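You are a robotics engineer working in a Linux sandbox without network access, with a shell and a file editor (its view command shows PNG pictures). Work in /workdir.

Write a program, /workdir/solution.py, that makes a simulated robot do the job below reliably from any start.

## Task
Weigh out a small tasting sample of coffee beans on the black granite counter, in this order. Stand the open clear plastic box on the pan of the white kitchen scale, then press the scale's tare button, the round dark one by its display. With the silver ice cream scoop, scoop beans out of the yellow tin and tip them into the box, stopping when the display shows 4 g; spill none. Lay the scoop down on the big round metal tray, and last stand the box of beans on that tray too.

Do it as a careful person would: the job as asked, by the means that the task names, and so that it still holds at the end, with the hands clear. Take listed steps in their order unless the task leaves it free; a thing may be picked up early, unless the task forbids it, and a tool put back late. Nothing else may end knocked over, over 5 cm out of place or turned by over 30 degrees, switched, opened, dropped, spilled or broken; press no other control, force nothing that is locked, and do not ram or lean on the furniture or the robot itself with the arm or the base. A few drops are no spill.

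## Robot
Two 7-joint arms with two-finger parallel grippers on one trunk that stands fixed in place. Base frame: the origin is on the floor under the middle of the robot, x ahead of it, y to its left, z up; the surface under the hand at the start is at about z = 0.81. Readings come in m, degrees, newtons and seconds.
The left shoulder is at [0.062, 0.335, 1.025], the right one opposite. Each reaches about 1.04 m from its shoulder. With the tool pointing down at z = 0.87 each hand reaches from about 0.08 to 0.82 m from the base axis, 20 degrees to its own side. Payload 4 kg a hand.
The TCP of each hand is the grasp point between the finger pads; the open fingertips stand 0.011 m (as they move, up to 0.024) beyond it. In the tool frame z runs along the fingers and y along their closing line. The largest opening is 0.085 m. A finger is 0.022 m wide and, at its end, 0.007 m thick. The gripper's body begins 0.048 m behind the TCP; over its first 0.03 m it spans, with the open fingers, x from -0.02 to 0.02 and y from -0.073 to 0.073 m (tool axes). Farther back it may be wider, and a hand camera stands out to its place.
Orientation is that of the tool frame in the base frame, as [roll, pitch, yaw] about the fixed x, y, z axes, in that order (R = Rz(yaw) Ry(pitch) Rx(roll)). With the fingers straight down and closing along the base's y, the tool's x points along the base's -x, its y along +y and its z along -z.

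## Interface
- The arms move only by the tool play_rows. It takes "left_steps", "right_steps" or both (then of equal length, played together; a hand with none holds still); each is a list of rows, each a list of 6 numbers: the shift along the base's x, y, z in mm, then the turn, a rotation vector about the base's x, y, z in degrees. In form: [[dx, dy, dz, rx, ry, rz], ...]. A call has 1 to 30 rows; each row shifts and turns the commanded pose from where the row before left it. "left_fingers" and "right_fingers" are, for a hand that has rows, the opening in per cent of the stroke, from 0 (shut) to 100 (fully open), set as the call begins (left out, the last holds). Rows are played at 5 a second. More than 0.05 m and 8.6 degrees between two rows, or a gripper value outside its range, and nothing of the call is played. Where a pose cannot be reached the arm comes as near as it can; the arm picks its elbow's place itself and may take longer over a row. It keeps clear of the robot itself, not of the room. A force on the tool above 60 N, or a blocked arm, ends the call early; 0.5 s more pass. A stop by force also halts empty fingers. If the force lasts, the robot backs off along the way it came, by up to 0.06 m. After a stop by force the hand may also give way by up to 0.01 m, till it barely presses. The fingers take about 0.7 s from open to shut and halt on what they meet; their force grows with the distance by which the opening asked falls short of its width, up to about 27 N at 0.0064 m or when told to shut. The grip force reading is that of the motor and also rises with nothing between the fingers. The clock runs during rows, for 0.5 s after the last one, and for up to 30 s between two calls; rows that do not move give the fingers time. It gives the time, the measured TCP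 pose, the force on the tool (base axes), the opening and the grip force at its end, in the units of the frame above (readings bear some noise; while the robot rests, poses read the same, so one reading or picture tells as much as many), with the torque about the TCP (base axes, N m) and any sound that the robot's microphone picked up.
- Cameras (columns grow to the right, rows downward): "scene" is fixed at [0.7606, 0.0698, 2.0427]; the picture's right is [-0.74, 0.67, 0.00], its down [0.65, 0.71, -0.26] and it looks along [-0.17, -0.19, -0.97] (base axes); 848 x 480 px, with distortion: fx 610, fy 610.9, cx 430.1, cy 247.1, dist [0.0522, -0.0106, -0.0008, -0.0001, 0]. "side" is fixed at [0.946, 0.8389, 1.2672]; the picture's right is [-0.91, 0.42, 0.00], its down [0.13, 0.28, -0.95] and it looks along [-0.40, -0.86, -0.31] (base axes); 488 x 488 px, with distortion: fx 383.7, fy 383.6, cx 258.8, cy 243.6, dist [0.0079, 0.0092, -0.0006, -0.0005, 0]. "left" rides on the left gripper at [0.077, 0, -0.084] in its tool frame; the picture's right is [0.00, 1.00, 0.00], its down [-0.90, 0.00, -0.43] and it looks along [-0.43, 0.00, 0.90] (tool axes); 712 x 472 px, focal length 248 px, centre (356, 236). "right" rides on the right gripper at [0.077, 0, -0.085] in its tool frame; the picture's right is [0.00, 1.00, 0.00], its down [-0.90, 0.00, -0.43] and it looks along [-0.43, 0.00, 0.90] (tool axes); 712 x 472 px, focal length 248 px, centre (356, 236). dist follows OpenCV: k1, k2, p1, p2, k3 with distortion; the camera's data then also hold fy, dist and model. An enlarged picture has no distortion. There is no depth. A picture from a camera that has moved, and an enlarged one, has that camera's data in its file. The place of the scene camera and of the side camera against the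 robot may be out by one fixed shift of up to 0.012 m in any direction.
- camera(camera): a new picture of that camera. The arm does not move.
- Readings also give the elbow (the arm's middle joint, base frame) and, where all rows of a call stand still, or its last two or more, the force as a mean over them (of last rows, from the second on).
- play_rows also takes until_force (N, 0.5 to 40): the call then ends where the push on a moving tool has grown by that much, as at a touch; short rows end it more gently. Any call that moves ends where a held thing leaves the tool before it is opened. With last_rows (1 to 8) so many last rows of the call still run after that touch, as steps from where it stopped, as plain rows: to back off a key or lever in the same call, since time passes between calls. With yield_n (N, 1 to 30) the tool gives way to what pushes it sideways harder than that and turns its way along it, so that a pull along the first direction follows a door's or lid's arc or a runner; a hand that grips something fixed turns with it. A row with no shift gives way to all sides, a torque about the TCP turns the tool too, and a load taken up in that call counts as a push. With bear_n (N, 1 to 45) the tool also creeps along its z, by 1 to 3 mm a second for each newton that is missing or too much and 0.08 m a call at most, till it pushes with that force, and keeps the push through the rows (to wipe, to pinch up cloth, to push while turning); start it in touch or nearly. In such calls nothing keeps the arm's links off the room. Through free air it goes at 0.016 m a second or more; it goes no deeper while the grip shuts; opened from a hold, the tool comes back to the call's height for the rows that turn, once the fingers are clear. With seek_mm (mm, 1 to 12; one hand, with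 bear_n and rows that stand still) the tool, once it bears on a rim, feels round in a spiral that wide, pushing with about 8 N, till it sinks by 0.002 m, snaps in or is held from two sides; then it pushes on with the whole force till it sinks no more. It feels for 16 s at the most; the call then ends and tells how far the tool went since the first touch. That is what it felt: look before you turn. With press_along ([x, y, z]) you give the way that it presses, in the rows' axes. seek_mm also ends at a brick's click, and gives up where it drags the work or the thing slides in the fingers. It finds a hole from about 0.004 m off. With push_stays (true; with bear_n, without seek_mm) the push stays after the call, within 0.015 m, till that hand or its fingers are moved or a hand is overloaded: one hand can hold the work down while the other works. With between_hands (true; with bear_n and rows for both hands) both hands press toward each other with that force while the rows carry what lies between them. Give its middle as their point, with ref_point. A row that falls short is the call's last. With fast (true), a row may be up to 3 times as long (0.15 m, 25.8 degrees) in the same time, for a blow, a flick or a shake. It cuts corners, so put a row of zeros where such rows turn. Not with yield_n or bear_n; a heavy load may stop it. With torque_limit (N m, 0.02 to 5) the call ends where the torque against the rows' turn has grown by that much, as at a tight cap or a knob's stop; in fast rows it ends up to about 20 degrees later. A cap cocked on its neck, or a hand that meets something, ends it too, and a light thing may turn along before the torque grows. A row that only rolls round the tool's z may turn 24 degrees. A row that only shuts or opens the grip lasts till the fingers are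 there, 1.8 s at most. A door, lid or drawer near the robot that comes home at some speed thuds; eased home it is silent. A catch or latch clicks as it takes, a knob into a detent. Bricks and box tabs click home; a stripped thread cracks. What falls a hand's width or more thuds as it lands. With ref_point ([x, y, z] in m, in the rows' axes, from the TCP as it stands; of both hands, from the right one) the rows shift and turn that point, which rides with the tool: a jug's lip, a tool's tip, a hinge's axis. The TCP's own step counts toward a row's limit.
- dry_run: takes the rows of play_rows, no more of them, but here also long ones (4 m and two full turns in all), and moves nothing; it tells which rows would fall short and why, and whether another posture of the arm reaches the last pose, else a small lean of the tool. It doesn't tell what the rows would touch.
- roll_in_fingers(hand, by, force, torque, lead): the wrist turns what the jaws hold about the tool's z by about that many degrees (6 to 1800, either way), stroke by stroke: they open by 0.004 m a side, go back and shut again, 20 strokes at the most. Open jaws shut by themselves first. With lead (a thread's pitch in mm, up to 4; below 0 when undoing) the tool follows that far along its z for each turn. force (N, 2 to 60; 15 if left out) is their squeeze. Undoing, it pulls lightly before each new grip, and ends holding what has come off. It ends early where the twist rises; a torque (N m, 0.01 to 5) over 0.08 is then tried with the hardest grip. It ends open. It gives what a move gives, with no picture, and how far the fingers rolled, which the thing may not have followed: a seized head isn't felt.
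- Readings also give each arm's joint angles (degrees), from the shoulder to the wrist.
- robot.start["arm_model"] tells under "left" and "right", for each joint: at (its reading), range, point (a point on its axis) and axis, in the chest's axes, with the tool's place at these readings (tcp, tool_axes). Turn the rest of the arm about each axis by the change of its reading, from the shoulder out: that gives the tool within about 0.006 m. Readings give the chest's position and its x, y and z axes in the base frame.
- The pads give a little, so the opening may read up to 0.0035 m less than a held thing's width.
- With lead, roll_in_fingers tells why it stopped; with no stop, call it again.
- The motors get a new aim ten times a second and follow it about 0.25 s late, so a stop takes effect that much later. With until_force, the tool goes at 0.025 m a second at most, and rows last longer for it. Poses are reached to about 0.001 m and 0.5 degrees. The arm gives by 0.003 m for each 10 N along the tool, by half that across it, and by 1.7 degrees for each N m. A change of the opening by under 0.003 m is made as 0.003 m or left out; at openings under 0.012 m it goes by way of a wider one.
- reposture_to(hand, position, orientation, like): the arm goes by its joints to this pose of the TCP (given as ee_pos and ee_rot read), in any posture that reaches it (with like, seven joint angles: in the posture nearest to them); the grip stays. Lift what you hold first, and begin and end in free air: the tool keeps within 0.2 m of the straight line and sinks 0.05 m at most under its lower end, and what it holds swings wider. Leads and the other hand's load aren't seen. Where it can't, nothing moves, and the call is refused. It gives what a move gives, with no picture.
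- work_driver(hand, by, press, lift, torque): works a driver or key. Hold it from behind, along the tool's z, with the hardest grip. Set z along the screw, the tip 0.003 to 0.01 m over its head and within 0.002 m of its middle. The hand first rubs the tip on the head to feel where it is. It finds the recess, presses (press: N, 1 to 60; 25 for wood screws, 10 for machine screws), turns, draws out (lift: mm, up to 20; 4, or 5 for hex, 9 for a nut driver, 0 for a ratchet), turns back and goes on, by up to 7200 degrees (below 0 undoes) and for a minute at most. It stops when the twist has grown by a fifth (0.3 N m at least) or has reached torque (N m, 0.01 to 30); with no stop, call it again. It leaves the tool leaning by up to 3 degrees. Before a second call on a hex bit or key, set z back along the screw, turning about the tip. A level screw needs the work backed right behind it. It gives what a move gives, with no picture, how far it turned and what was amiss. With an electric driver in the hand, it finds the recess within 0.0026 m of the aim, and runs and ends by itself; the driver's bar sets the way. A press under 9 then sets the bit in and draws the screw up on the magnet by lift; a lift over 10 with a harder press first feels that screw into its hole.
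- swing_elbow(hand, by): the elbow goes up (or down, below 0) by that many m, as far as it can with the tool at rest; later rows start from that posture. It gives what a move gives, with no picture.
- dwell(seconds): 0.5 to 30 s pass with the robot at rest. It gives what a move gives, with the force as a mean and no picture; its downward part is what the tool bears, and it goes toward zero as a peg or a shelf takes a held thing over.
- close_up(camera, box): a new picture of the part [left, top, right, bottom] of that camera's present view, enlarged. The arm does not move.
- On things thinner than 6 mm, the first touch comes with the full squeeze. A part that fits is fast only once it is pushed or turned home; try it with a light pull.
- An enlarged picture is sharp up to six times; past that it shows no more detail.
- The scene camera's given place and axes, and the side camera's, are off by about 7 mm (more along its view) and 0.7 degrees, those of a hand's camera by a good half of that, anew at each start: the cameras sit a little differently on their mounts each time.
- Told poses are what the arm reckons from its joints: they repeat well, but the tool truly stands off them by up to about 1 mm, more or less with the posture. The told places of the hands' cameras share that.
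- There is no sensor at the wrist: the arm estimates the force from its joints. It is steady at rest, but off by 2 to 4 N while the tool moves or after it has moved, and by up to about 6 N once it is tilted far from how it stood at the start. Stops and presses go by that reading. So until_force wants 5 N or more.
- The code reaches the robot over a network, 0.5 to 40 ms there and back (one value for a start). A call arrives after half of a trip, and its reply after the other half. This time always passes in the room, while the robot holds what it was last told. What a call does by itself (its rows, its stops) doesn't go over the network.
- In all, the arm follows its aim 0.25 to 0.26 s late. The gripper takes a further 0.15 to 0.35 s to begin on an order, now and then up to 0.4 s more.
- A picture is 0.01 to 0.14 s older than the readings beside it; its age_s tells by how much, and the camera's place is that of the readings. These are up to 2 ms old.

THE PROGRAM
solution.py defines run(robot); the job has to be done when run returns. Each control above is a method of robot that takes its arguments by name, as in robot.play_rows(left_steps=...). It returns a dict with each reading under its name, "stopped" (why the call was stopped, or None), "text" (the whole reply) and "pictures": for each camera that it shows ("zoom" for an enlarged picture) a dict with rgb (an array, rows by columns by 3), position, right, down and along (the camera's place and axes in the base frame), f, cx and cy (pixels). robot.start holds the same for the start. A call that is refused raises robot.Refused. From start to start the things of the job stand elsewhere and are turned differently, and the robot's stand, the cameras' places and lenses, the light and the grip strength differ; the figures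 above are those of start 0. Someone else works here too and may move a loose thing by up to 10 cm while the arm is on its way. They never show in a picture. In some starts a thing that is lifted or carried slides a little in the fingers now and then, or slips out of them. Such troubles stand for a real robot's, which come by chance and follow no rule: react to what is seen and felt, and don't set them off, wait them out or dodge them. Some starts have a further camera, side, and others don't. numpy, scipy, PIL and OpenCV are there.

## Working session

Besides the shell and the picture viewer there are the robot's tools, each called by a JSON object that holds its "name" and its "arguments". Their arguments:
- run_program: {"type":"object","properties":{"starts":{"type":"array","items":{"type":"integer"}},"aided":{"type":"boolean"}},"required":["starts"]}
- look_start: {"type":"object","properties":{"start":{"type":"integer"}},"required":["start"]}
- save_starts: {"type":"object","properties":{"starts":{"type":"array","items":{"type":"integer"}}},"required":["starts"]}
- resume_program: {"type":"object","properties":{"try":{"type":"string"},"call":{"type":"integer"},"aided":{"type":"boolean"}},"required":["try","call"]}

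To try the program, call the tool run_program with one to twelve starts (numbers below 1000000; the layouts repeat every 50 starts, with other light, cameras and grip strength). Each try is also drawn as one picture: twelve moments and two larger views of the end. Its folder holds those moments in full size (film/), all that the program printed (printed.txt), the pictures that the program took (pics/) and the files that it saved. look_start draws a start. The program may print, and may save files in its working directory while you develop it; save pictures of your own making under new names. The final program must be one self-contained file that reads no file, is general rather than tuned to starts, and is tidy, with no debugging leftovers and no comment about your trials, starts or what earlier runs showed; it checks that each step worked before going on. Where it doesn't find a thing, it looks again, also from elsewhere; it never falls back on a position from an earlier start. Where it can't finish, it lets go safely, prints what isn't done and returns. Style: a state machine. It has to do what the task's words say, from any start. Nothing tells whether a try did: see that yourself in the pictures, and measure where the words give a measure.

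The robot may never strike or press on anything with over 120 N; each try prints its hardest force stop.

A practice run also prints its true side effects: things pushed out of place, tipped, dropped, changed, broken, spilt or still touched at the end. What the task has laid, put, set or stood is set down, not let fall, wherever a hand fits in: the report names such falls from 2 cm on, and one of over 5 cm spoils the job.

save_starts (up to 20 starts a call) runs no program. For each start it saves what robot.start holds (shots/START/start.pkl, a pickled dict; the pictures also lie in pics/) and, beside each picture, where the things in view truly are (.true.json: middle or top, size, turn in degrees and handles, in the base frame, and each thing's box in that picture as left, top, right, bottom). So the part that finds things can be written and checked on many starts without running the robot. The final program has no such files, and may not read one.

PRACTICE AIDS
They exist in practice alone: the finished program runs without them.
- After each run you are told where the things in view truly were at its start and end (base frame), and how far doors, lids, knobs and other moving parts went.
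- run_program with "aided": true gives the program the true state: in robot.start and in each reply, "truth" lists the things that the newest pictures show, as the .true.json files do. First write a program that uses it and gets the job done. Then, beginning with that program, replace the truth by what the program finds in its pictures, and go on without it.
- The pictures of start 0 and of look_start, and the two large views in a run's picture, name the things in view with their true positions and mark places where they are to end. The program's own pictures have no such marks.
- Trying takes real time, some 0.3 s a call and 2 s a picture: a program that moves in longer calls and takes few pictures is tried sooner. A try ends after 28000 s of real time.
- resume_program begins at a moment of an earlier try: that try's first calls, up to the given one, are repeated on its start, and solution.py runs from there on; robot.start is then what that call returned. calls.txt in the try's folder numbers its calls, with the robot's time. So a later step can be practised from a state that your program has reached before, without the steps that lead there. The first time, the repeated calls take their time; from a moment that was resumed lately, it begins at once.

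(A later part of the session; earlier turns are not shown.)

```bash
cd /workdir; cat dev/src/10_head.py dev/src/20_things.py
```

```text
"""Weigh out 4 g of coffee beans.

A state machine (class Job) stands the box on the scale, tares it, scoops beans from the tin into
the box until the display shows 4 g, and puts the scoop and then the box on the tray.

Lengths are in metres and angles in degrees.  Poses are 4 x 4 matrices in the base frame.  A thing's
frame lies under its middle, on the surface that it stands on.
"""
import re
from collections import Counter
from contextlib import suppress
from dataclasses import dataclass, field, replace
from itertools import chain, count, product
from typing import NamedTuple

import cv2
import numpy as np
from numpy.linalg import inv, norm
from scipy.ndimage import gaussian_filter1d
from scipy.optimize import least_squares
from scipy.spatial.transform import Rotation

COUNTER = 0.81
TARGET_GRAMS = 4


class Trouble(Exception):
    """A step did not work; it may be tried again."""


class OutOfReach(Trouble):
    """No way was found for a move."""


# ---------------------------------------------------------------------------------------- geometry

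def shift(x=0.0, y=0.0, z=0.0):
    pose = np.eye(4)
    pose[:3, 3] = x, y, z
    return pose


def turn(axis, degrees):
    i, j = {'x': (1, 2), 'y': (2, 0), 'z': (0, 1)}[axis]
    pose = np.eye(4)
    pose[i, i] = pose[j, j] = np.cos(np.radians(degrees))
    pose[j, i] = np.sin(np.radians(degrees))
    pose[i, j] = -pose[j, i]
    return pose


DOWN = turn('x', 180)


def standing(x, y, yaw=0.0, z=COUNTER):
    return shift(x, y, z) @ turn('z', yaw)


def nudge(values):
    """A shift by the first three values and a turn by the last three, a rotation vector."""
    pose = shift(*values[:3])
    pose[:3, :3] = Rotation.from_rotvec(values[3:], degrees=True).as_matrix()
    return pose


def raised(pose, by):
    return shift(z=by) @ pose


def at_height(pose, z):
    return raised(pose, z - pose[2, 3])


def at_least(pose, z):
    return raised(pose, max(z - pose[2, 3], 0))


def yaw_of(pose):
    return np.degrees(np.arctan2(pose[1, 0], pose[0, 0]))


def wrapped(degrees, period=360):
    return (degrees + period / 2) % period - period / 2


def apply(pose, points):
    return np.asarray(points) @ np.swapaxes(pose[..., :3, :3], -1, -2) + pose[..., None, :3, 3]


def rotation_vector(matrices):
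    return Rotation.from_matrix(matrices[..., :3, :3]).as_rotvec(degrees=True)


def gap(a, b):
    """Distance and angle between two poses."""
    return norm(a[:3, 3] - b[:3, 3]), norm(rotation_vector(a @ inv(b)))


def level_gap(a, b):
    return norm(a[:2, 3] - b[:2, 3])


class Stretch:
    """Straight ways between pairs of poses; the part of the turn that is a yaw may go the long way round."""

    def __init__(self, start, end, long_way=False):
        self.start = start
        self.move = end[:, :3, 3] - start[:, :3, 3]
        whole = Rotation.from_matrix(end[:, :3, :3] @ np.swapaxes(start[:, :3, :3], 1, 2))
        quaternion = whole.as_quat()
        self.yaw = wrapped(np.degrees(2 * np.arctan2(quaternion[:, 2], quaternion[:, 3])))
        self.lean = (self.about_z(-self.yaw) * whole).as_rotvec(degrees=True)
        if long_way:
            self.yaw = self.yaw - np.copysign(360, self.yaw)

    @staticmethod
    def about_z(degrees):
        return Rotation.from_rotvec(np.outer(degrees, [0, 0, 1]), degrees=True)

    def rows_needed(self, step, angle):
        turning = np.hypot(self.yaw, norm(self.lean, axis=1)).max() * 1.15
        return int(np.ceil(max(norm(self.move, axis=1).max() / step, turning / angle, 1e-6)))

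    def at(self, part):
        poses = self.start.copy()
        rotation = self.about_z(self.yaw * part) * Rotation.from_rotvec(self.lean * part, degrees=True)
        poses[:, :3, :3] = rotation.as_matrix() @ poses[:, :3, :3]
        poses[:, :3, 3] += self.move * part
        return poses


@dataclass(frozen=True)
class Block:
    """An upright block with rounded corners: the room that a thing takes."""
    length: float
    width: float
    corner: float
    height: float
    pose: np.ndarray = None

    def at(self, pose):
        return replace(self, pose=pose)

    def side_distance(self, points):
        local = np.abs((points[..., :2] - self.pose[:2, 3]) @ self.pose[:2, :2])
        beyond = local - [self.length / 2 - self.corner, self.width / 2 - self.corner]
        return norm(np.maximum(beyond, 0), axis=-1) + np.minimum(beyond.max(-1), 0) - self.corner

    def distance(self, points):
        side, above = self.side_distance(points), points[..., 2] - self.pose[2, 3] - self.height
        return np.hypot(np.maximum(side, 0), np.maximum(above, 0)) + np.minimum(np.maximum(side, above), 0)

    def outline(self, spacing):
        """Points round the top edge and their outward normals, in the block's frame."""
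        angles = np.radians((np.arange(4)[:, None] * 90 + np.linspace(0, 90, 25)).ravel())
        normals = np.c_[np.cos(angles), np.sin(angles)]
        quadrant = np.repeat([[1, 1], [-1, 1], [-1, -1], [1, -1]], 25, axis=0)
        points = quadrant * [self.length / 2 - self.corner, self.width / 2 - self.corner] + self.corner * normals
        closed = np.c_[points, normals][np.r_[:100, 0]]
        along = np.r_[0, np.cumsum(norm(np.diff(closed[:, :2], axis=0), axis=1))]
        even = np.linspace(0, along[-1], 4 * round(along[-1] / spacing / 4), endpoint=False)
        return tuple(np.split(np.column_stack([np.interp(even, along, column) for column in closed.T]), 2, axis=1))



# ------------------------------------------------------------------------------------------ things

@dataclass(frozen=True)
class Outline:
    """A level line on a thing.  Along its normals a colour channel drops, or, on a ridge, peaks."""
    points: np.ndarray
    normals: np.ndarray
    channel: str
    ridge: bool = False


@dataclass(eq=False)
class Thing:
    name: str
    shape: Block
    period: int  # The turn after which it looks the same; 0 if it is round.
    outlines: list
    widths: tuple = None  # Least and greatest opening of fingers that hold it.
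    opening: int = None  # Per cent, for fingers that reach for it.
    faint_outlines: list = field(default_factory=list)  # Further ones that show on light ground.
    pose: np.ndarray = None
    origin: np.ndarray = None  # Its pose when the robot first touched it.

    @property
    def block(self):
        return self.shape.at(self.pose)

    @property
    def place(self):
        return self.pose[:3, 3]


def disc(radius, height, pose=None):
    return Block(2 * radius, 2 * radius, radius, height, pose)


def top_edge(block, channel, ridge=False, spacing=0.005):
    points, normals = block.outline(spacing)
    points = np.c_[points, np.full(len(points), block.height)]
    return Outline(points if block.pose is None else apply(block.pose, points), np.c_[normals, 0 * normals[:, 0]], channel, ridge)


def handle_sides():
    along = np.tile(np.arange(-0.085, 0.046, 0.005), 2)
    side = np.repeat([1, -1], len(along) // 2)
    radius = np.interp(along, [-0.085, -0.03, 0, 0.02, 0.05], [0.0115, 0.012, 0.009, 0.0075, 0.009])
    return Outline(np.c_[along, side * radius, np.full(len(along), 0.014)], np.outer(side, [0, 1, 0]), 'grey')


def scoop_from_behind():
    """The outline of the bowl and the neck, and the near rim, as the camera of the hand that holds the scoop sees them."""
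    def ring(around, radius, sunk):
        normals = np.c_[np.cos(np.radians(around)), np.sin(np.radians(around)), 0 * around]
        points = np.reshape(radius, (-1, 1)) * normals
        points[:, 2] = 0.056 * points[:, 0] - sunk
        return points + [0.071, 0, 0.0191], normals
    around, knots = np.arange(-144, 145, 6), [85, 100, 120, 144]
    bowl, normals = ring(around, np.interp(np.abs(around), knots, [0.0239, 0.0231, 0.02, 0.0161]),
                         np.interp(np.abs(around), knots, [0, 0.007, 0.0135, 0.018]))
    handle = handle_sides()
    neck = handle.points[:, 0] > 0
    return [Outline(np.r_[bowl, handle.points[neck] * [1, 1.08, 1]], np.r_[normals, handle.normals[neck]], 'bright'),
            Outline(*ring(np.arange(110, 251, 7), 0.0232, 0), 'bright', ridge=True)]


# The scale's x runs from its display to its pan, the scoop's from its handle to its bowl.
SCALE = Block(0.22, 0.17, 0.02, 0.018)
DISPLAY = Block(0.024, 0.06, 0.001, 0.018, shift(-0.086))
BUTTON = disc(0.009, 0.021, shift(-0.086, -0.055))
PAN = shift(0.028, 0, SCALE.height)
BOX = Block(0.162, 0.09, 0.025, 0.061)
BOX_FLOOR = Block(0.134, 0.062, 0.015, 0.002)
TIN = disc(0.045, 0.085)
TRAY = disc(0.19, 0.018)
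TRAY_FLOOR, TRAY_FLOOR_RADIUS = 0.007, 0.165
SCOOP = Block(0.192, 0.048, 0.02, 0.026)
BOWL, LIP = shift(0.072, 0, 0.021), shift(0.0963, 0, 0.021)
LID = Block(0.17, 0.098, 0.028, 0.017)
MUG = disc(0.065, 0.08)


def things_of_the_job():
    tin_rim, bowl_rim = disc(0.0443, TIN.height), disc(0.024, 0.021, shift(0.072))
    return [
        Thing('scale', SCALE, 360, [top_edge(SCALE, 'grey', spacing=0.008), top_edge(DISPLAY, 'dark'),
                                    top_edge(BUTTON, 'dark', spacing=0.003)]),
        Thing('tray', TRAY, 0, [top_edge(disc(0.193, TRAY.height), 'grey', spacing=0.012)]),
        Thing('box', BOX, 180, [top_edge(BOX, 'grey')], (0.002, 0.014), 40, [top_edge(BOX_FLOOR, 'grey')]),
        Thing('tin', TIN, 0, [top_edge(tin_rim, 'bright', True), top_edge(tin_rim, 'yellow', True)], (0.0006, 0.018), 35),
        Thing('scoop', SCOOP, 360, [handle_sides(), top_edge(bowl_rim, 'grey', spacing=0.003)], (0.015, 0.032), 60),
        Thing('lid', LID, 180, [top_edge(LID, 'blue')]),
        Thing('mug', MUG, 0, [])]


# A grip is the tool's pose in the held thing's frame.  Each comes with a cost; the cheapest that works is taken.

def leaning(lean):
    """The tool pointing down and, by the lean, along x, with its camera on the side of x."""
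    return turn('y', -lean) @ DOWN


def box_grips():
    long_wall, short_wall = shift(0, 0.042, 0.053) @ turn('x', -7), turn('z', 90) @ shift(0, 0.078, 0.053) @ turn('x', -7)
    return [(cost + abs(lean) / 60, turn('z', half) @ wall @ turn('z', flip) @ leaning(lean))
            for (cost, wall), half, flip, lean in product([(0, long_wall), (1.5, short_wall)], (0, 180), (0, 180), (-20, 0, 20, 35, 48))]


def tin_grips():
    return [(lean / 30, turn('z', around) @ shift(0, 0.0437, 0.075) @ turn('z', flip) @ leaning(lean))
            for around, flip, lean in product(range(0, 360, 30), (0, 180), (0, 20, 35, 45))]


def handle_grip(along, lean, flip=0):
    height = 0.0227 * np.cos(np.radians(lean)) + 0.011 * np.sin(np.radians(abs(lean))) + 0.0015
    return shift(along, 0, height) @ turn('z', flip) @ leaning(lean)


def scoop_grips():
    return [(abs(lean) / 100 + flip / 180, handle_grip(-0.04, lean, flip)) for flip, lean in product((0, 180), (-25, 0, 25, 45, 60))]


def digging_grips():
    return [(0, handle_grip(-0.055, 60)), (0.6, handle_grip(-0.055, 48))]
```

```bash
cd /workdir; cat dev/src/30_sight.py
```

```text
# ------------------------------------------------------------------------------------------- sight

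COUNTER_MIDDLE, COUNTER_REACH, NEARBY = standing(0.68, 0), (0.4, 0.88), (0.13, 0.13)

CHANNELS = {
    'bright': lambda rgb: rgb.mean(-1),
    'dark': lambda rgb: -rgb.mean(-1),
    'grey': lambda rgb: 2 * rgb.min(-1) - rgb.max(-1),
    'yellow': lambda rgb: rgb[..., :2].min(-1) - rgb[..., 2],
    'blue': lambda rgb: rgb[..., 2] - rgb[..., :2].max(-1)}

# The display's letters as 9 rows of 6 cells, each with its share of ink from 0 to 9.
GLYPHS = {
    '0': '058960 495594 780088 970069 970069 970069 780087 495594 059850',
    '1': '049900 699900 517900 007900 007900 007900 007900 448944 999999',
    '2': '168861 795696 550098 000396 003881 039810 297000 895444 999999',
    '3': '169961 695597 330088 002594 008971 001287 540069 795598 169972',
    '4': '001880 005990 019890 065590 281590 661691 899999 111691 000480',
    '5': '599995 595442 690100 798981 795697 000089 440089 796796 169960',
    '6': '058971 495485 780000 975651 996696 970069 870069 495597 058861',
    '7': '999999 555698 000493 001970 006920 019700 049400 069300 079200',
    '8': '169971 693496 780087 395593 189981 781187 960079 793397 279971',
    '9': '169950 794594 960087 960088 795699 167588 000087 783593 279940',
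    'g': '179768 693299 870069 970059 780089 497799 024269 372287 169971'}


class Picture:
    """A picture with its camera, whose frame has x to the right, y down and z along the view.

    For a hand's camera, opening is the free width between the fingers.
    """

    def __init__(self, data, opening=None, mount_error=np.eye(4)):
        self.rgb = np.asarray(data['rgb'], np.float32)
        self.told_pose = shift(*data['position'])
        self.told_pose[:3, :3] = Rotation.from_matrix(np.transpose([data['right'], data['down'], data['along']])).as_matrix()
        self.pose = self.told_pose @ mount_error
        self.focal = np.array([data['f'], data.get('fy', data['f'])])
        self.centre = np.array([data['cx'], data['cy']])
        self.distortion = data.get('dist')
        self.opening = opening

    def rays(self, points):
        """Sideways offsets at unit depth, and depths."""
        local = (points - self.pose[:3, 3]) @ self.pose[:3, :3]
        depth = np.maximum(local[..., 2:], 0.001)
        return local[..., :2] / depth, depth[..., 0]

    def pixels(self, points):
        rays = self.rays(points)[0].clip(-3, 3)
        if self.distortion is not None:
            k1, k2, p1, p2, k3 = self.distortion
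            x, y, square = rays[..., 0], rays[..., 1], (rays ** 2).sum(-1).clip(0, 2)
            rays = rays * (1 + square * (k1 + square * (k2 + square * k3)))[..., None] + np.stack(
                [2 * p1 * x * y + p2 * (square + 2 * x * x), 2 * p2 * x * y + p1 * (square + 2 * y * y)], -1)
        return self.centre + self.focal * rays

    def shows(self, points):
        """Whether the points lie in the picture and clear of the camera's own gripper."""
        pixels = self.pixels(points)
        inside = ((pixels > 3) & (pixels < np.array(self.rgb.shape[1::-1]) - 4)).all(-1)
        if self.opening is not None:
            rays = self.rays(points)[0]
            aside, down = np.abs(rays[..., 0]), rays[..., 1]
            between_fingers = (aside < min(4.5 * (self.opening - 0.012), 0.18)) & (down < 0.65)
            inside &= between_fingers | (down < 0.17 + 0.4 * np.maximum(aside - 0.35, 0))
        return inside

    def colours(self, points):
        pixels = self.pixels(points).astype(np.float32)
        return cv2.remap(self.rgb, pixels, None, cv2.INTER_LINEAR, borderMode=cv2.BORDER_REPLICATE)

    def from_above(self, frame, half_cells, step, block=None):
        """The frame's plane, rows along its x and columns along its y, and the cells in view and not on the block's edge."""
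        def grid(finer):
            x, y = (step * ((np.arange((2 * half + 1) * finer) + 0.5) / finer - half - 0.5) for half in half_cells)
            return frame[:3, 3] + x[:, None, None] * frame[:3, 0] + y[None, :, None] * frame[:3, 1]
        finer = int(np.clip(np.ceil(step * self.focal[0] / norm(frame[:3, 3] - self.pose[:3, 3]) / 1.5), 1, 3))
        shown = self.shows(grid(1))
        if block is not None:
            eye, top = self.pose[:3, 3], block.pose[2, 3] + block.height
            shown &= np.abs(block.side_distance(eye + (grid(1) - eye) * (eye[2] - top) / (eye[2] - frame[2, 3]))) > 0.007
        return cv2.resize(self.colours(grid(finer)), shown.shape[::-1], interpolation=cv2.INTER_AREA), shown


def doubled(vectors):
    """Level vectors with their angles doubled and their lengths squared, so that opposite ones become alike."""
    x, y = vectors[..., 0], vectors[..., 1]
    return np.stack([x * x - y * y, 2 * x * y], -1)


def search(picture, thing, frame, reach, yaws, step=0.003, support=None):
    """Yields distinct poses within reach (x, y) of the frame, each with how well the thing's outlines match there, best first.

    On a light support the outlines are faint, and lighter or darker than it; the support's own edge does not count.
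    """
    faint = support is not None
    outlines = thing.outlines + (thing.faint_outlines if faint else [])
    size = int(np.hypot(thing.shape.length, thing.shape.width) / 2 / step) + 3
    cells = np.ceil(np.array(reach) / step).astype(int)
    scores, in_view = np.zeros((2, len(yaws), *(2 * cells + 1)), np.float32)
    for outline in outlines:
        rgb, shown = picture.from_above(raised(frame, outline.points[0, 2]), cells + size, step, support)
        channel = cv2.GaussianBlur(CHANNELS['bright' if faint else outline.channel](rgb), (0, 0), 0.9)
        slope = np.dstack(np.gradient(channel)) / (cv2.GaussianBlur(rgb.mean(-1), (0, 0), 1.5) + 20)[..., None]
        slope *= (shown / np.sqrt((slope ** 2).sum(-1) + (0.005 if faint else 0.06) ** 2))[..., None]
        if faint:
            slope = cv2.GaussianBlur(doubled(slope), (0, 0), 0.8)
        points, normals, weight = outline.points, outline.normals, 1.0
        if outline.ridge:
            normals, weight = np.r_[normals, -normals], 0.5
            points = np.r_[points, points] + 1.1 * step * normals
        for index, yaw in enumerate(yaws):
            pattern = np.zeros((2 * size + 1, 2 * size + 1, 3), np.float32)
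            rows, columns = (np.round(apply(turn('z', yaw), points)[:, :2] / step).astype(int) + size).T
            inward = apply(turn('z', yaw), -normals)[:, :2]
            np.add.at(pattern, (rows, columns), weight * np.c_[doubled(inward) if faint else inward, np.ones(len(rows))])
            scores[index] += cv2.matchTemplate(slope, pattern[..., :2].copy(), cv2.TM_CCORR)
            in_view[index] += cv2.matchTemplate(shown.astype(np.float32), pattern[..., 2].copy(), cv2.TM_CCORR)
    total = sum(len(outline.points) for outline in outlines)
    scores /= np.maximum(in_view, 0.4 * total) * 0.8 + 0.2 * total
    offsets = np.moveaxis(np.indices(scores.shape[1:]), 0, -1) * step - cells * step
    for _ in range(4):
        index, *cell = np.unravel_index(scores.argmax(), scores.shape)
        offset = offsets[tuple(cell)]
        yield frame @ shift(*offset) @ turn('z', yaws[index]), float(scores.max())
        alike = np.abs(wrapped(np.subtract(yaws, yaws[index]), thing.period or 360)) < 30
        scores[alike[:, None, None] & (norm(offsets - offset, axis=-1) < 0.04)] = 0


@dataclass
class Marks:
    """Points of a thing's outlines, each with the line in a picture on which it was seen."""
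    picture: Picture
    points: np.ndarray
    rays: np.ndarray
    normals: np.ndarray
    sought: int

    def misses(self, pose):
        rays, depth = self.picture.rays(apply(pose, self.points))
        return ((rays - self.rays) * self.normals).sum(-1) * depth


def find_marks(picture, outlines, pose, reach, faintest):
    """Looks across the outlines, as far as reach to either side, for the edges that belong to them."""
    found, sought = [], 0
    for outline in outlines:
        points, normals = apply(pose, outline.points), outline.normals @ pose[:3, :3].T
        tangents = np.cross(pose[:3, 2], normals)
        pixel = np.median(picture.rays(points)[1]) / picture.focal[0]
        blur = max(0.8 * pixel, reach / 8, 0.0005 * outline.ridge)
        step = blur / 2
        offsets = step * np.arange(-int(reach / step) - 6, int(reach / step) + 7)
        across = points[:, None] + offsets[:, None] * normals[:, None]
        rgb = np.mean([picture.colours(across + part * tangents[:, None]) for part in (-0.001, 0, 0.001)], 0)
        profile = CHANNELS[outline.channel](rgb) / (rgb.mean((1, 2))[:, None] + 20)
        strength = -gaussian_filter1d(profile, 2, order=1 + outline.ridge, mode='nearest') * (10 if outline.ridge else 5)
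        peaks = (strength > np.roll(strength, 1, 1)) & (strength >= np.roll(strength, -1, 1)) & (np.abs(offsets) <= reach)
        best = (peaks * np.sqrt(strength.clip(0)) * (1 - 0.5 * (offsets / reach) ** 2)).argmax(1).clip(1, len(offsets) - 2)
        before, peak, after = (strength[np.arange(len(best)), best + side] for side in (-1, 0, 1))
        offset = offsets[best] + step * ((after - before) / (2 * (2 * peak - before - after) + 1e-9)).clip(-1, 1)
        spots = points + offset[:, None] * normals
        rays = picture.rays(spots)[0]
        square = (picture.rays(spots + 0.001 * tangents)[0] - rays)[:, ::-1] * [1, -1]
        shown = picture.shows(points)
        sought += shown.sum()
        row = np.c_[outline.points, rays, square / (norm(square, axis=1, keepdims=True) + 1e-12)]
        found.append(row[shown & (peak > faintest) & (best > 1)])
    return Marks(picture, *np.split(np.concatenate(found), [3, 5], axis=1), sought)


def robust_solution(misses, values, leeway, tolerance):
    """Improves the values, each expected within its leeway of zero, so that most misses fall under the tolerance."""
    def residuals(scaled):
        miss = misses(scaled * leeway) / tolerance
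        return np.r_[np.sign(miss) * np.sqrt(np.log1p(miss ** 2)), scaled]
    return least_squares(residuals, values / leeway, max_nfev=25).x * leeway


def fit(picture, outlines, guess, leeway, reaches=(0.007, 0.004, 0.003), faintest=0.12):
    """Nudges the guess onto the outlines in the picture.

    Gives the pose, the share of the outlines in view that agree with it, and the marks.
    """
    values, leeway = np.zeros(6), np.array(leeway) + 1e-6
    for reach in reaches:
        marks = find_marks(picture, outlines, guess @ nudge(values), reach, faintest)
        values = robust_solution(lambda tried: marks.misses(guess @ nudge(tried)), values, leeway, reach / 4)
    pose = guess @ nudge(values)
    tolerance = max(0.0015, 1.2 * norm(pose[:3, 3] - picture.pose[:3, 3]) / picture.focal[0])
    total = sum(len(outline.points) for outline in outlines)
    return pose, (np.abs(marks.misses(pose)) < tolerance).sum() / max(marks.sought, 0.35 * total), marks


def locate(picture, thing, near, reach):
    """The pose of a thing that stands on the counter within reach (x, y) of a frame; None if it is not seen there."""
    best, found = 1.15, None
    for guess, match in search(picture, thing, near, reach, np.arange(0, thing.period or 1, 6), 0.003 + 0.001 * (max(reach) > 0.2)):
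        if match + 1 > best:
            pose, share, _ = fit(picture, thing.outlines, guess, [0.01, 0.01, 0, 0, 0, 5 * bool(thing.period)])
            if share > 0.5 and match + share > best:
                best, found = match + share, pose
    return found


def locate_on(picture, thing, support, height):
    """The pose of a thing that stands on a light support, or None.  Near its last pose a fainter trace of it counts."""
    def best(frame, reach, yaws):
        return next(search(picture, thing, at_height(frame, COUNTER + height), reach, yaws, 0.002, support))
    near, near_match = best(thing.pose, (0.012, 0.012), np.arange(-6, 7, 3))
    far, far_match = best(support.pose, NEARBY, np.arange(0, thing.period, 3))
    if far_match > max(near_match + 0.1, 0.5):
        return far
    return near if near_match > 0.4 else None


def locate_red(picture, others):
    """The pose of a red thing of the mug's size that stands apart from the other blocks, or None."""
    spots = np.stack(np.meshgrid(np.arange(0.3, 1.1, 0.005), np.arange(-1, 1, 0.005), [COUNTER + MUG.height / 2]), -1)[:, :, 0]
    red, green, blue = np.moveaxis(picture.colours(spots), -1, 0)
    sight = picture.pose[:3, 3] - spots
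    found = picture.shows(spots) & (sight[..., 2] > 0.6 * norm(sight, axis=-1))
    found &= (red > 1.45 * np.maximum(green, blue) + 8) & (green < blue + 0.17 * red)
    for block in others:
        found &= block.side_distance(spots) > 0.015
    share = cv2.GaussianBlur(np.float32(found), (0, 0), 5)
    return standing(*spots.reshape(-1, 3)[share.argmax(), :2]) if share.max() > 0.25 else None


def bare_counter(picture, block):
    """Whether the picture shows nothing but the dark counter where the block would stand."""
    ring = np.c_[block.outline(0.01)[0] * 1.2, np.zeros(len(block.outline(0.01)[0]))]
    spots = apply(block.pose, np.linspace(0, 1, 8)[:, None, None] * ring)
    middle = np.stack(np.meshgrid(np.arange(0.45, 0.9, 0.02), np.arange(-0.5, 0.5, 0.02), [COUNTER]), -1)[:, :, 0]
    return picture.shows(spots).all() and (picture.colours(spots).max(-1) > 1.6 * np.median(picture.colours(middle)) + 15).mean() < 0.02


def letters_in(blot):
    """The letters that a blot of ink stands for; neighbouring digits may touch."""
    height, width = blot.shape
    if height < 20:
        return '-'
    text = ''
    for ink in np.array_split(blot, max(round(width / height / 0.77), 1), axis=1):
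        columns = np.flatnonzero(ink.mean(0) >= min(0.07, ink.mean()))
        cells = 9 * cv2.resize(np.float32(ink[:, columns[0]:columns[-1] + 1]), (6, 9), interpolation=cv2.INTER_AREA).ravel()
        misfit, letter = min((np.abs(cells - [*map(int, rows.replace(' ', ''))]).mean(), letter) for letter, rows in GLYPHS.items())
        text += letter if misfit < 1.3 else '?'
    return text


def read_display(picture, scale_pose):
    """The grams that the display shows, or None if it cannot be read."""
    window = Thing('display', DISPLAY, 360, [top_edge(DISPLAY.at(None), 'dark', spacing=0.003)])
    guess, _ = next(search(picture, window, scale_pose @ DISPLAY.pose, (0.015, 0.015), [0], 0.0015))
    pose, share, _ = fit(picture, window.outlines, guess, [0.003, 0.003, 0.003, 0, 0, 1], (0.003, 0.002))
    rgb, _ = picture.from_above(pose @ standing(0, 0, 180, DISPLAY.height), (44, 112), 0.00025)
    grey = cv2.GaussianBlur(rgb.mean(-1), (0, 0), 1)
    _, labels, boxes, _ = cv2.connectedComponentsWithStats(np.uint8(grey < np.percentile(grey, [2, 70]).mean()))
    text = ''.join(letters_in(labels[top:top + height, left:left + width] == label)
                   for (left, top, width, height, area), label in sorted(zip(boxes[1:].tolist(), count(1))) if area > 120)
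    return int(text[:-1]) if share > 0.7 and re.fullmatch(r'-?\d+g', text) else None


def measure_grip(picture, tool, grip):
    """The grip on the scoop, which may have pivoted or slid between the pads; None if it is not clearly seen."""
    outlines = scoop_from_behind()
    scoops = np.array([tool @ turn('y', pivot) @ inv(grip) @ shift(y=aside)
                       for pivot, aside in product(np.arange(-24, 12, 0.5), (-0.0015, 0, 0.0015))])
    inner, outer = (picture.colours(apply(scoops, outlines[0].points + offset * outlines[0].normals)).mean(-1)
                    for offset in (-0.001, 0.0015))
    guess = scoops[np.tanh(2 * (inner - outer) / (inner + outer + 40)).mean(1).argmax()]
    pose, share, _ = fit(picture, outlines, guess, [0.004, 0.001, 0.004, 0, 2, 0], (0.003, 0.002, 0.0012))
    return inv(pose) @ tool if share > 0.8 else None


class Eyes:
    """The cameras, and the errors of their mounts as far as these are known."""

    def __init__(self, body):
        self.body = body
        self.first = dict(body.readings['pictures'])
        self.fixed = [camera for camera in ('scene', 'side') if camera in self.first]
        self.mounts = {arm.name: (arm, inv(arm.pose) @ Picture(self.first[arm.name]).pose) for arm in body.arms}
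        self.errors = dict.fromkeys(self.first, np.eye(4))

    def develop(self, camera, data):
        arm = self.mounts[camera][0] if camera in self.mounts else None
        return Picture(data, arm and (0.0 if arm.holding else arm.width), self.errors[camera])

    def picture(self, camera):
        return self.develop(camera, self.body.call('camera', camera=camera)['pictures'][camera])

    def view(self, camera):
        """The camera's first picture, moved to where the camera is now."""
        view = self.develop(camera, self.first[camera])
        if camera in self.mounts:
            arm, mount = self.mounts[camera]
            view.pose = arm.pose @ mount
        return view

    def close_up(self, camera, point, radius):
        view = self.view(camera)
        half = radius * view.focal[0] / view.rays(point)[1]
        corners = (view.pixels(point) + np.array([[-half], [half]])).clip(0, view.rgb.shape[1::-1])
        reply = self.body.call('close_up', camera=camera, box=corners.astype(int).ravel().tolist())
        return self.develop(camera, reply['pictures']['zoom'])

    def calibrate(self, sightings, guess):
        """Finds the mount errors from each camera's marks of one standing thing; gives that thing's pose."""
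        def misses(values):
            for (camera, series), error in zip(sightings.items(), values[3:].reshape(-1, 6)):
                self.errors[camera] = nudge(error)
                for marks in series:
                    marks.picture.pose = marks.picture.told_pose @ self.errors[camera]
            pose = guess @ standing(*values[:3], z=0)
            return np.concatenate([marks.misses(pose) for series in sightings.values() for marks in series])
        mount = np.array([0.001, 0.001, 0.002, 0.1, 0.1, 0.1])
        leeway = np.concatenate([[0.05, 0.05, 5]] + [mount * (1 if camera in self.mounts else 2) for camera in sightings])
        values = np.zeros(len(leeway))
        for tolerance in (0.004, 0.0015, 0.0006):
            values = robust_solution(misses, values, leeway, tolerance)
        misses(values)
        pose = guess @ standing(*values[:3], z=0)
        if any(np.median(np.abs(marks.misses(pose))) > 0.005 for series in sightings.values() for marks in series):
            self.errors = dict.fromkeys(self.first, np.eye(4))
            raise Trouble('the views of the scale disagree')
        return pose
```

```bash
cd /workdir; cat dev/src/40_arm.py dev/src/50_scooping.py
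```

```text
# -------------------------------------------------------------------------------------------- arms

# Longest row (m, degrees) of each pace.
QUICK, STEADY, SLOW = (0.09, 18), (0.04, 8), (0.012, 5)
JOINT_STEP = np.radians(9.5)  # In a row that asks more of a joint, the controller swings the elbow.
REST = np.zeros(6)

# Balls (x, y, z, radius) that cover the gripper, its camera and the wrist, in the tool frame.
TOOL_BALLS = np.array([
    [0, 0.02, -0.002, 0.012], [0, -0.02, -0.002, 0.012], [0, 0.04, -0.055, 0.026], [0, -0.04, -0.055, 0.026],
    [0, 0, -0.1, 0.042], [0, 0, -0.15, 0.046], [0, 0, -0.2, 0.049], [0, 0, -0.255, 0.052], [0, 0, -0.31, 0.055],
    [0.077, 0, -0.1, 0.03], [0.055, 0, -0.165, 0.042]])
BALL_RADII = np.r_[TOOL_BALLS[:, 3], [0.055] * 5]
CAMERA_PLACE = shift(0.077, 0, -0.085)
WRIST, WRIST_REACH = 0.31, 0.71  # From the TCP to the wrist, and at most from the shoulder to the wrist.
MAST = disc(0.095, 2.0, shift(-0.055))  # With the room that the controller keeps round it.
TRAVEL = COUNTER + 0.16
ENOUGH_SLACK, AMPLE_SLACK = 0.3, 1.2


class Choice(NamedTuple):
    """One of several routes, with the joints at its end."""
    cost: float
    index: int
    joints: np.ndarray


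class Arm:
    """One arm: its model, a forecast of how it will follow rows, and its moves."""

    def __init__(self, body, name):
        self.body, self.name = body, name
        self.side = 1 if name == 'left' else -1
        model = body.readings['arm_model'][name]
        chest = shift(*body.readings['chest position'])
        chest[:3, :3] = np.transpose(body.readings['chest axes'])
        self.rest = np.radians(model['at'])
        self.lowest, self.highest = np.radians(model['range']).T
        self.points = apply(chest, model['point'])
        self.axes = np.array(model['axis']) @ chest[:3, :3].T
        self.axes /= norm(self.axes, axis=1, keepdims=True)
        self.crosses = np.cross(np.eye(3), self.axes[:, None])
        tool = shift(*model['tcp'])
        tool[:3, :3] = Rotation.from_matrix(np.transpose(model['tool_axes'])).as_matrix()
        self.tool = chest @ tool
        self.shoulder = self.points[1]
        self.home = standing(0.28, self.side * 0.71, self.side * 30, COUNTER + 0.26) @ DOWN
        self.home_joints = self.upright_joints(self.home)
        self.holding = None
        self.grip = None

    @property
    def pose(self):
        pose = shift(*self.body.readings[self.name + '_ee_pos'])
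        pose[:3, :3] = Rotation.from_euler('xyz', self.body.readings[self.name + '_ee_rot'], degrees=True).as_matrix()
        return pose

    @property
    def joints(self):
        return np.radians([self.body.readings[self.name + '_joint angles']])

    @property
    def width(self):
        return self.body.readings[self.name + '_width']

    # The model

    def forward(self, joints):
        """Tool poses, and each joint's point and axis, for rows of joint angles."""
        moved = np.tile(np.eye(4), (len(joints), 1, 1))
        points, axes = [], []
        for angle, point, axis, cross in zip((joints - self.rest).T[..., None, None], self.points, self.axes, self.crosses):
            points.append(moved[:, :3, :3] @ point + moved[:, :3, 3])
            axes.append(moved[:, :3, :3] @ axis)
            moved[:, :3, :3] = moved[:, :3, :3] @ (np.eye(3) + np.sin(angle) * cross + (1 - np.cos(angle)) * (cross @ cross))
            moved[:, :3, 3] = points[-1] - moved[:, :3, :3] @ point
        return moved @ self.tool, np.stack(points, 1), np.stack(axes, 1)

    def follow(self, joints, aims):
        """The least change of the joints toward the aims, as the robot's controller makes it."""
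        tool, points, axes = self.forward(joints)
        error = np.c_[aims[:, :3, 3] - tool[:, :3, 3],
                      0.3 * np.radians(rotation_vector(aims[:, :3, :3] @ np.swapaxes(tool[:, :3, :3], 1, 2)))]
        effect = np.concatenate([np.cross(axes, tool[:, None, :3, 3] - points), 0.3 * axes], 2)
        change = (effect @ np.linalg.solve(np.swapaxes(effect, 1, 2) @ effect + 4e-4 * np.eye(6), error[..., None]))[..., 0]
        change *= np.minimum(1, 0.5 / (np.abs(change).max(1, keepdims=True) + 1e-9))
        return np.clip(joints + change, self.lowest, self.highest)

    def upright_joints(self, pose):
        """The joints that reach the pose with the upper arm leaning forward and neither arm bone twisted."""
        joints = np.radians([[base, 20, 0, 80, 0, 85, wrist] for base, wrist in product((-90, 0, 90), repeat=2)])
        for _ in range(30):
            joints = self.follow(joints, np.broadcast_to(pose, (len(joints), 4, 4)))
        miss = norm(self.forward(joints)[0] - pose, axis=(1, 2))
        return joints[[(100 * miss + np.abs(joints[:, [0, 2, 4]]).sum(1) - joints[:, 1]).argmin()]]

    def balls(self, joints):
        """Centres of the balls that cover the arm from the upper arm on, and the tool poses."""
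        tool, points, _ = self.forward(joints)
        elbow, wrist = points[:, 3], tool[:, :3, 3] - WRIST * tool[:, :3, 2]
        links = [(self.shoulder + 2 * elbow) / 3, elbow] + [elbow + part * (wrist - elbow) for part in (0.25, 0.5, 0.75)]
        return np.concatenate([apply(tool, TOOL_BALLS[:, :3]), np.stack(links, 1)], 1), tool

    def slack(self, joints, aims, blocks, other):
        """What the arm has to spare in itself, and from its surroundings: in centimetres and tens of degrees."""
        centres, tool = self.balls(joints)
        miss = norm(tool[:, :3] - aims[:, :3], axis=1) @ [0.2, 0.2, 0.2, 1]
        limits = np.degrees(np.minimum(joints - self.lowest, self.highest - joints)).min(1)
        mast = (MAST.distance(centres) - BALL_RADII).min(1)
        room = centres[..., 2] - COUNTER
        for block in blocks:
            room = np.minimum(room, block.distance(centres))
        for posture in other:
            room = np.minimum(room, (norm(centres[:, :, None] - posture, axis=-1) - BALL_RADII).min(2) - 0.015)
        return np.array([np.minimum.reduce([limits / 10, mast / 0.03, (0.012 - miss) / 0.004]),
                         (room - BALL_RADII).min(1) / 0.01]).clip(max=2)

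    def run_through(self, stretch, joints, blocks, other):
        least = np.full((2, len(joints)), 2.0)
        steps = stretch.rows_needed(0.05, 14)
        lacking = (1 - self.slack(joints, stretch.start, blocks, other)).clip(0)
        for step in range(1, steps + 1):
            aims = stretch.at(step / steps)
            joints = self.follow(self.follow(joints, aims), aims)
            least = np.minimum(least, self.slack(joints, aims, blocks, other) + lacking * (1 - step / steps))
        return joints, least

    def forecast(self, routes, blocks=(), joints=None, other=()):
        """Follows routes of key poses in thought; other holds the balls of the other arm, for each of its postures.

        Gives each route's least slack, its joints from key to key, and which of its stretches yaw the long way round.
        """
        postures = [np.broadcast_to(self.joints if joints is None else joints, (len(routes), 7))]
        least, last, long_ways = np.full(len(routes), 2.0), self.forward(postures[0])[0], []
        for key in np.swapaxes(routes, 0, 1):
            ends, long_way = postures[-1].copy(), np.zeros(len(routes), bool)
            alive = np.flatnonzero(least >= min(least.max(), 0))
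            stretch = Stretch(last[alive], key[alive])
            ends[alive], slack = self.run_through(stretch, ends[alive], blocks, other)
            doubtful = np.flatnonzero((slack[0] < 1) & (np.abs(stretch.yaw) > 30))
            if len(doubtful):
                routes_in_doubt = alive[doubtful]
                stretch = Stretch(last[routes_in_doubt], key[routes_in_doubt], True)
                other_ends, other_slack = self.run_through(stretch, postures[-1][routes_in_doubt], blocks, other)
                better = other_slack[0] > slack[0, doubtful] + 0.3
                slack[:, doubtful[better]] = other_slack[:, better]
                ends[routes_in_doubt[better]], long_way[routes_in_doubt[better]] = other_ends[better], True
            least[alive], last = np.minimum(least[alive], slack.min(0)), key
            postures.append(ends)
            long_ways.append(long_way)
        return least, np.stack(postures, 1), np.transpose(long_ways)

    def rank(self, routes, costs, blocks, joints=None, other=()):
        """The routes that work, cheapest first; scant slack and long joint travel add to their costs."""
        if not len(routes):
            return []
        slack, postures, _ = self.forecast(np.asarray(routes), blocks, joints, other)
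        costs = costs + (AMPLE_SLACK - slack).clip(0) * 1.5 + 0.04 * np.abs(np.diff(postures, axis=1)).sum((1, 2))
        return [Choice(costs[index], index, postures[index, -1:]) for index in np.argsort(costs) if slack[index] >= ENOUGH_SLACK]

    def way_to(self, pose, joints=None):
        """Up to the height of travel, across, and down to the pose."""
        start = self.pose if joints is None else self.forward(joints)[0][0]
        return [self.over(start), self.over(pose), pose]

    def reaches(self, poses):
        """Whether the arm is long enough for any of the poses."""
        return (norm(poses[:, :3, 3] - WRIST * poses[:, :3, 2] - self.shoulder, axis=1) < WRIST_REACH + 0.01).any()

    def over(self, pose):
        """The pose at the height of travel, drawn in toward the shoulder as far as the arm's length asks."""
        high = at_least(pose, TRAVEL)
        wrist = high[:3, 3] - WRIST * high[:3, 2] - self.shoulder
        beyond = norm(wrist[:2]) - np.sqrt(max(WRIST_REACH ** 2 - wrist[2] ** 2, 0))
        return shift(*-wrist[:2] / norm(wrist[:2]) * np.clip(beyond, 0, high[2, 3] - pose[2, 3])) @ high

    # Moves

    def play(self, rows, fingers=None, **options):
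        """Plays rows; tells why the robot stopped, if it did."""
        if fingers is not None:
            options[self.name + '_fingers'] = fingers
        for first in range(0, len(rows), 30):
            steps = {self.name + '_steps': np.asarray(rows[first:first + 30], float).tolist()}
            stopped = self.body.call('play_rows', **steps, **options)['stopped']
            if stopped:
                return stopped
        return None

    def rows_to(self, keys, pace, eased=False):
        """Rows through the key poses, none longer than the pace or the step of a joint allows."""
        poses, joints = [self.pose], self.joints
        for key, long_way in zip(keys, self.forecast(np.array([keys]))[2][0]):
            stretch = Stretch(poses[-1][None], key[None], long_way)
            rows = stretch.rows_needed(*pace)
            parts = (1 - np.cos(np.linspace(0, np.pi, int(rows * 1.6) + 3))) / 2 if eased else np.linspace(0, 1, rows + 1)
            needed = [0]
            for aim in map(stretch.at, parts[1:]):
                before, joints = joints, self.follow(self.follow(joints, aim), aim)
                needed.append(needed[-1] + max(np.abs(joints - before).max() / JOINT_STEP, 1))
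            even = np.linspace(0, needed[-1], int(np.ceil(needed[-1])) + 1)[1:]
            poses += [stretch.at(part)[0] for part in np.interp(even, needed, parts)]
        poses = np.array(poses)
        return np.c_[1000 * np.diff(poses[:, :3, 3], axis=0), rotation_vector(poses[1:] @ inv(poses[:-1]))]

    def go(self, keys, pace=STEADY, fingers=None, eased=False):
        """Moves through the key poses and checks that the tool arrives with what it holds."""
        for _ in range(3):
            rows = self.rows_to(keys, pace, eased)
            stopped = self.play([*rows, REST] if pace is QUICK else rows, fingers, fast=pace is QUICK)
            self.check_hold(stopped)
            distance, angle = gap(self.pose, keys[-1])
            if distance < 0.005 and angle < 2.5:
                return
            if stopped or distance > 0.03 or angle > 12:
                break
            keys = keys[-1:]
        raise Trouble(f'the {self.name} hand ended {distance:.3f} m and {angle:.0f} degrees from its aim ({stopped})')

    def feel_toward(self, pose, force):
        """Moves slowly until the pose or a touch; tells how far short the tool stopped."""
        self.check_hold(self.play(self.rows_to([pose], (0.005, 4)), until_force=force))
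        return gap(self.pose, pose)[0]

    def set_fingers(self, opening):
        self.play([REST], opening)

    def check_hold(self, stopped):
        if self.holding and stopped and 'left the tool' in stopped:
            self.body.call('dwell', seconds=1.0)
        if self.holding and self.width < self.holding.widths[0]:
            thing, self.holding = self.holding, None
            fallen = self.pose @ inv(self.grip)
            thing.pose = standing(*fallen[:2, 3], yaw_of(fallen))
            raise Trouble(f'the {thing.name} slipped out of the {self.name} hand')

    def straighten(self):
        """Goes home by the joints, into the upright posture, from which the routes to the counter are in range."""
        def by_joints():
            orientation = Rotation.from_matrix(self.home[:3, :3]).as_euler('xyz', degrees=True)
            self.body.call('reposture_to', hand=self.name, position=self.home[:3, 3].tolist(),
                           orientation=orientation.tolist(), like=np.degrees(self.home_joints[0]).tolist())
        if self.pose[2, 3] < TRAVEL:
            self.play(self.rows_to([self.over(self.pose)], STEADY))
        try:
            by_joints()
        except Trouble:
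            self.play(self.rows_to(self.way_to(self.home), STEADY))
            with suppress(Trouble):
                by_joints()

    def park(self, blocks):
        """Goes home, out of the way of the other arm and of the cameras."""
        if gap(self.pose, self.home)[0] > 0.02:
            route = self.way_to(self.home)
            for choice in self.rank([route], 0, blocks, other=self.body.other(self).postures()):
                if np.abs(choice.joints - self.home_joints).max() < 1:
                    return self.go(route, QUICK)
        if np.abs(self.joints - self.home_joints).max() > 1 or gap(self.pose, self.home)[0] > 0.02:
            self.straighten()

    def postures(self, ahead=()):
        """The arm's balls as it stands and at each of the tool poses ahead."""
        return self.balls(self.forecast(np.array([ahead]))[1][0] if len(ahead) else self.joints)[0]


class Body:
    """The robot's readings and arms."""

    def __init__(self, robot):
        self.robot = robot
        self.readings = dict(robot.start)
        self.arms = [Arm(self, 'left'), Arm(self, 'right')]

    def other(self, arm):
        return self.arms[arm is self.arms[0]]

    def call(self, control, **arguments):
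        try:
            reply = getattr(self.robot, control)(**arguments)
        except self.robot.Refused as refusal:
            raise Trouble(f'{control} was refused: {refusal}') from refusal
        self.readings.update(reply)
        return reply


# ---------------------------------------------------------------------------------------- scooping

# These give poses of the scoop.  A frame lies on the floor of the tin or the box, its x the way that the scoop heads.
CARRY_PITCH = 35
CARRY_HEIGHT, MOUTH_HEIGHT, POUR_HEIGHT = 0.145, 0.078, 0.056
DIG_DEPTH = 0.02
FULL_TILT = 88


class Scooping(NamedTuple):
    """A plan for a dig and the pour that follows it."""
    cost: float
    tin_frame: np.ndarray
    box_frame: np.ndarray
    roll_side: int

    def above(self):
        return bowl_at(at_height(self.box_frame, COUNTER), CARRY_HEIGHT)

    def tipped(self, tilt):
        return bowl_at(self.box_frame, POUR_HEIGHT, roll=self.roll_side * roll_for(tilt))


def bowl_at(frame, height, pitch=CARRY_PITCH, roll=0.0):
    return frame @ shift(z=height) @ turn('y', pitch) @ turn('x', roll) @ inv(BOWL)


def lip_at(frame, ahead, height, pitch):
    return frame @ shift(ahead, 0, height) @ turn('y', pitch) @ inv(LIP)


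def roll_for(tilt):
    """The roll that, at the carrying pitch, tilts the bowl so far from level."""
    return np.degrees(np.arccos(np.cos(np.radians(tilt)) / np.cos(np.radians(CARRY_PITCH))))


def rolling(frame, height, first, last, pitch=CARRY_PITCH, step=15):
    return [bowl_at(frame, height, pitch, roll) for roll in np.linspace(first, last, int(abs(last - first) / step) + 2)[1:]]


def plunge(frame):
    """From the tin's mouth down to the beans, steep enough for the handle to clear the rim."""
    return [bowl_at(frame, MOUTH_HEIGHT, pitch) for pitch in (47, 58)] + [lip_at(frame, 0.008, 0.05, 68)]


def dig_stroke(frame, depth):
    """Into the beans, across the tin, and straight up."""
    return [lip_at(frame, *key) for key in ((0.008, depth, 68), (0.016, depth, 62), (0.024, depth, 56), (0.032, depth, 52),
                                            (0.032, 0.052, 50))]


def settling(frame):
    """Rocks the full bowl in the tin's mouth, so that loose beans fall back there and not on the way."""
    return ([bowl_at(frame, MOUTH_HEIGHT - 0.004, 42), bowl_at(frame, MOUTH_HEIGHT, 28)] + rolling(frame, MOUTH_HEIGHT, 0, 22, 28)
            + rolling(frame, MOUTH_HEIGHT, 22, -22, 28) + [bowl_at(frame, MOUTH_HEIGHT, 32, -10), bowl_at(frame, MOUTH_HEIGHT)])


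def overturning(frame, by, pitch, roll):
    """In the tin's mouth, first turns the scoop by so much and to that pitch, then rolls its bowl over."""
    parts = np.linspace(0, 1, 7)
    return ([bowl_at(frame @ turn('z', by * part), MOUTH_HEIGHT, CARRY_PITCH + (pitch - CARRY_PITCH) * part) for part in parts]
            + [bowl_at(frame @ turn('z', by), MOUTH_HEIGHT, pitch, roll * part) for part in parts[1:]])


def pouring_frames(box_pose):
    """Frames in the box, and sides to roll to, from which the beans fall along its length."""
    return [(abs(angle - 45) / 50, box_pose @ turn('z', end) @ shift(-0.015) @ turn('z', side * angle), side)
            for end, side, angle in product((0, 180), (1, -1), (25, 40, 55, 70))]


def plan_pours(arm, grip, box_pose, blocks, digs):
    """The pairs of one of the digs (cost, frame, joints) and a pour after it that work, cheapest first."""
    pairs = list(product(digs, pouring_frames(box_pose)))
    routes = [np.array([bowl_at(at_height(frame, COUNTER), CARRY_HEIGHT), bowl_at(frame, POUR_HEIGHT),
                        *rolling(frame, POUR_HEIGHT, 0, side * roll_for(FULL_TILT), step=45)]) @ grip
              for _, (_, frame, side) in pairs]
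    costs = [dig[0] + pour[0] + abs(wrapped(yaw_of(pour[1]) - yaw_of(dig[1]))) / 200 for dig, pour in pairs]
    choices = arm.rank(routes, np.array(costs), blocks, np.reshape([dig[2] for dig, _ in pairs], (-1, 7)))
    return [Scooping(choice.cost, pairs[choice.index][0][1], *pairs[choice.index][1][1:]) for choice in choices]


def plan_digs(arm, grip, tin_pose, blocks, joints=None):
    """The digs (cost, frame, joints at the end) that work, cheapest first."""
    frames = [standing(*tin_pose[:2, 3], heading) for heading in range(0, 360, 15)]
    routes = [np.array([bowl_at(frame, CARRY_HEIGHT), bowl_at(frame, MOUTH_HEIGHT), plunge(frame)[-1],
                        *dig_stroke(frame, DIG_DEPTH)[::3], bowl_at(frame, MOUTH_HEIGHT, 28, 22),
                        bowl_at(frame, MOUTH_HEIGHT, 28, -22), bowl_at(frame, CARRY_HEIGHT)]) @ grip for frame in frames]
    return [(dig.cost, frames[dig.index], dig.joints) for dig in arm.rank(routes, 0, blocks, joints)]


def plan_scooping(arm, grip, tin_pose, box_pose, blocks, joints=None):
    """The best headings for a dig and for the pour that follows it, or None."""
    digs = plan_digs(arm, grip, tin_pose, blocks, joints)[:6]
    return next(iter(plan_pours(arm, grip, box_pose, blocks, digs)), None)
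```

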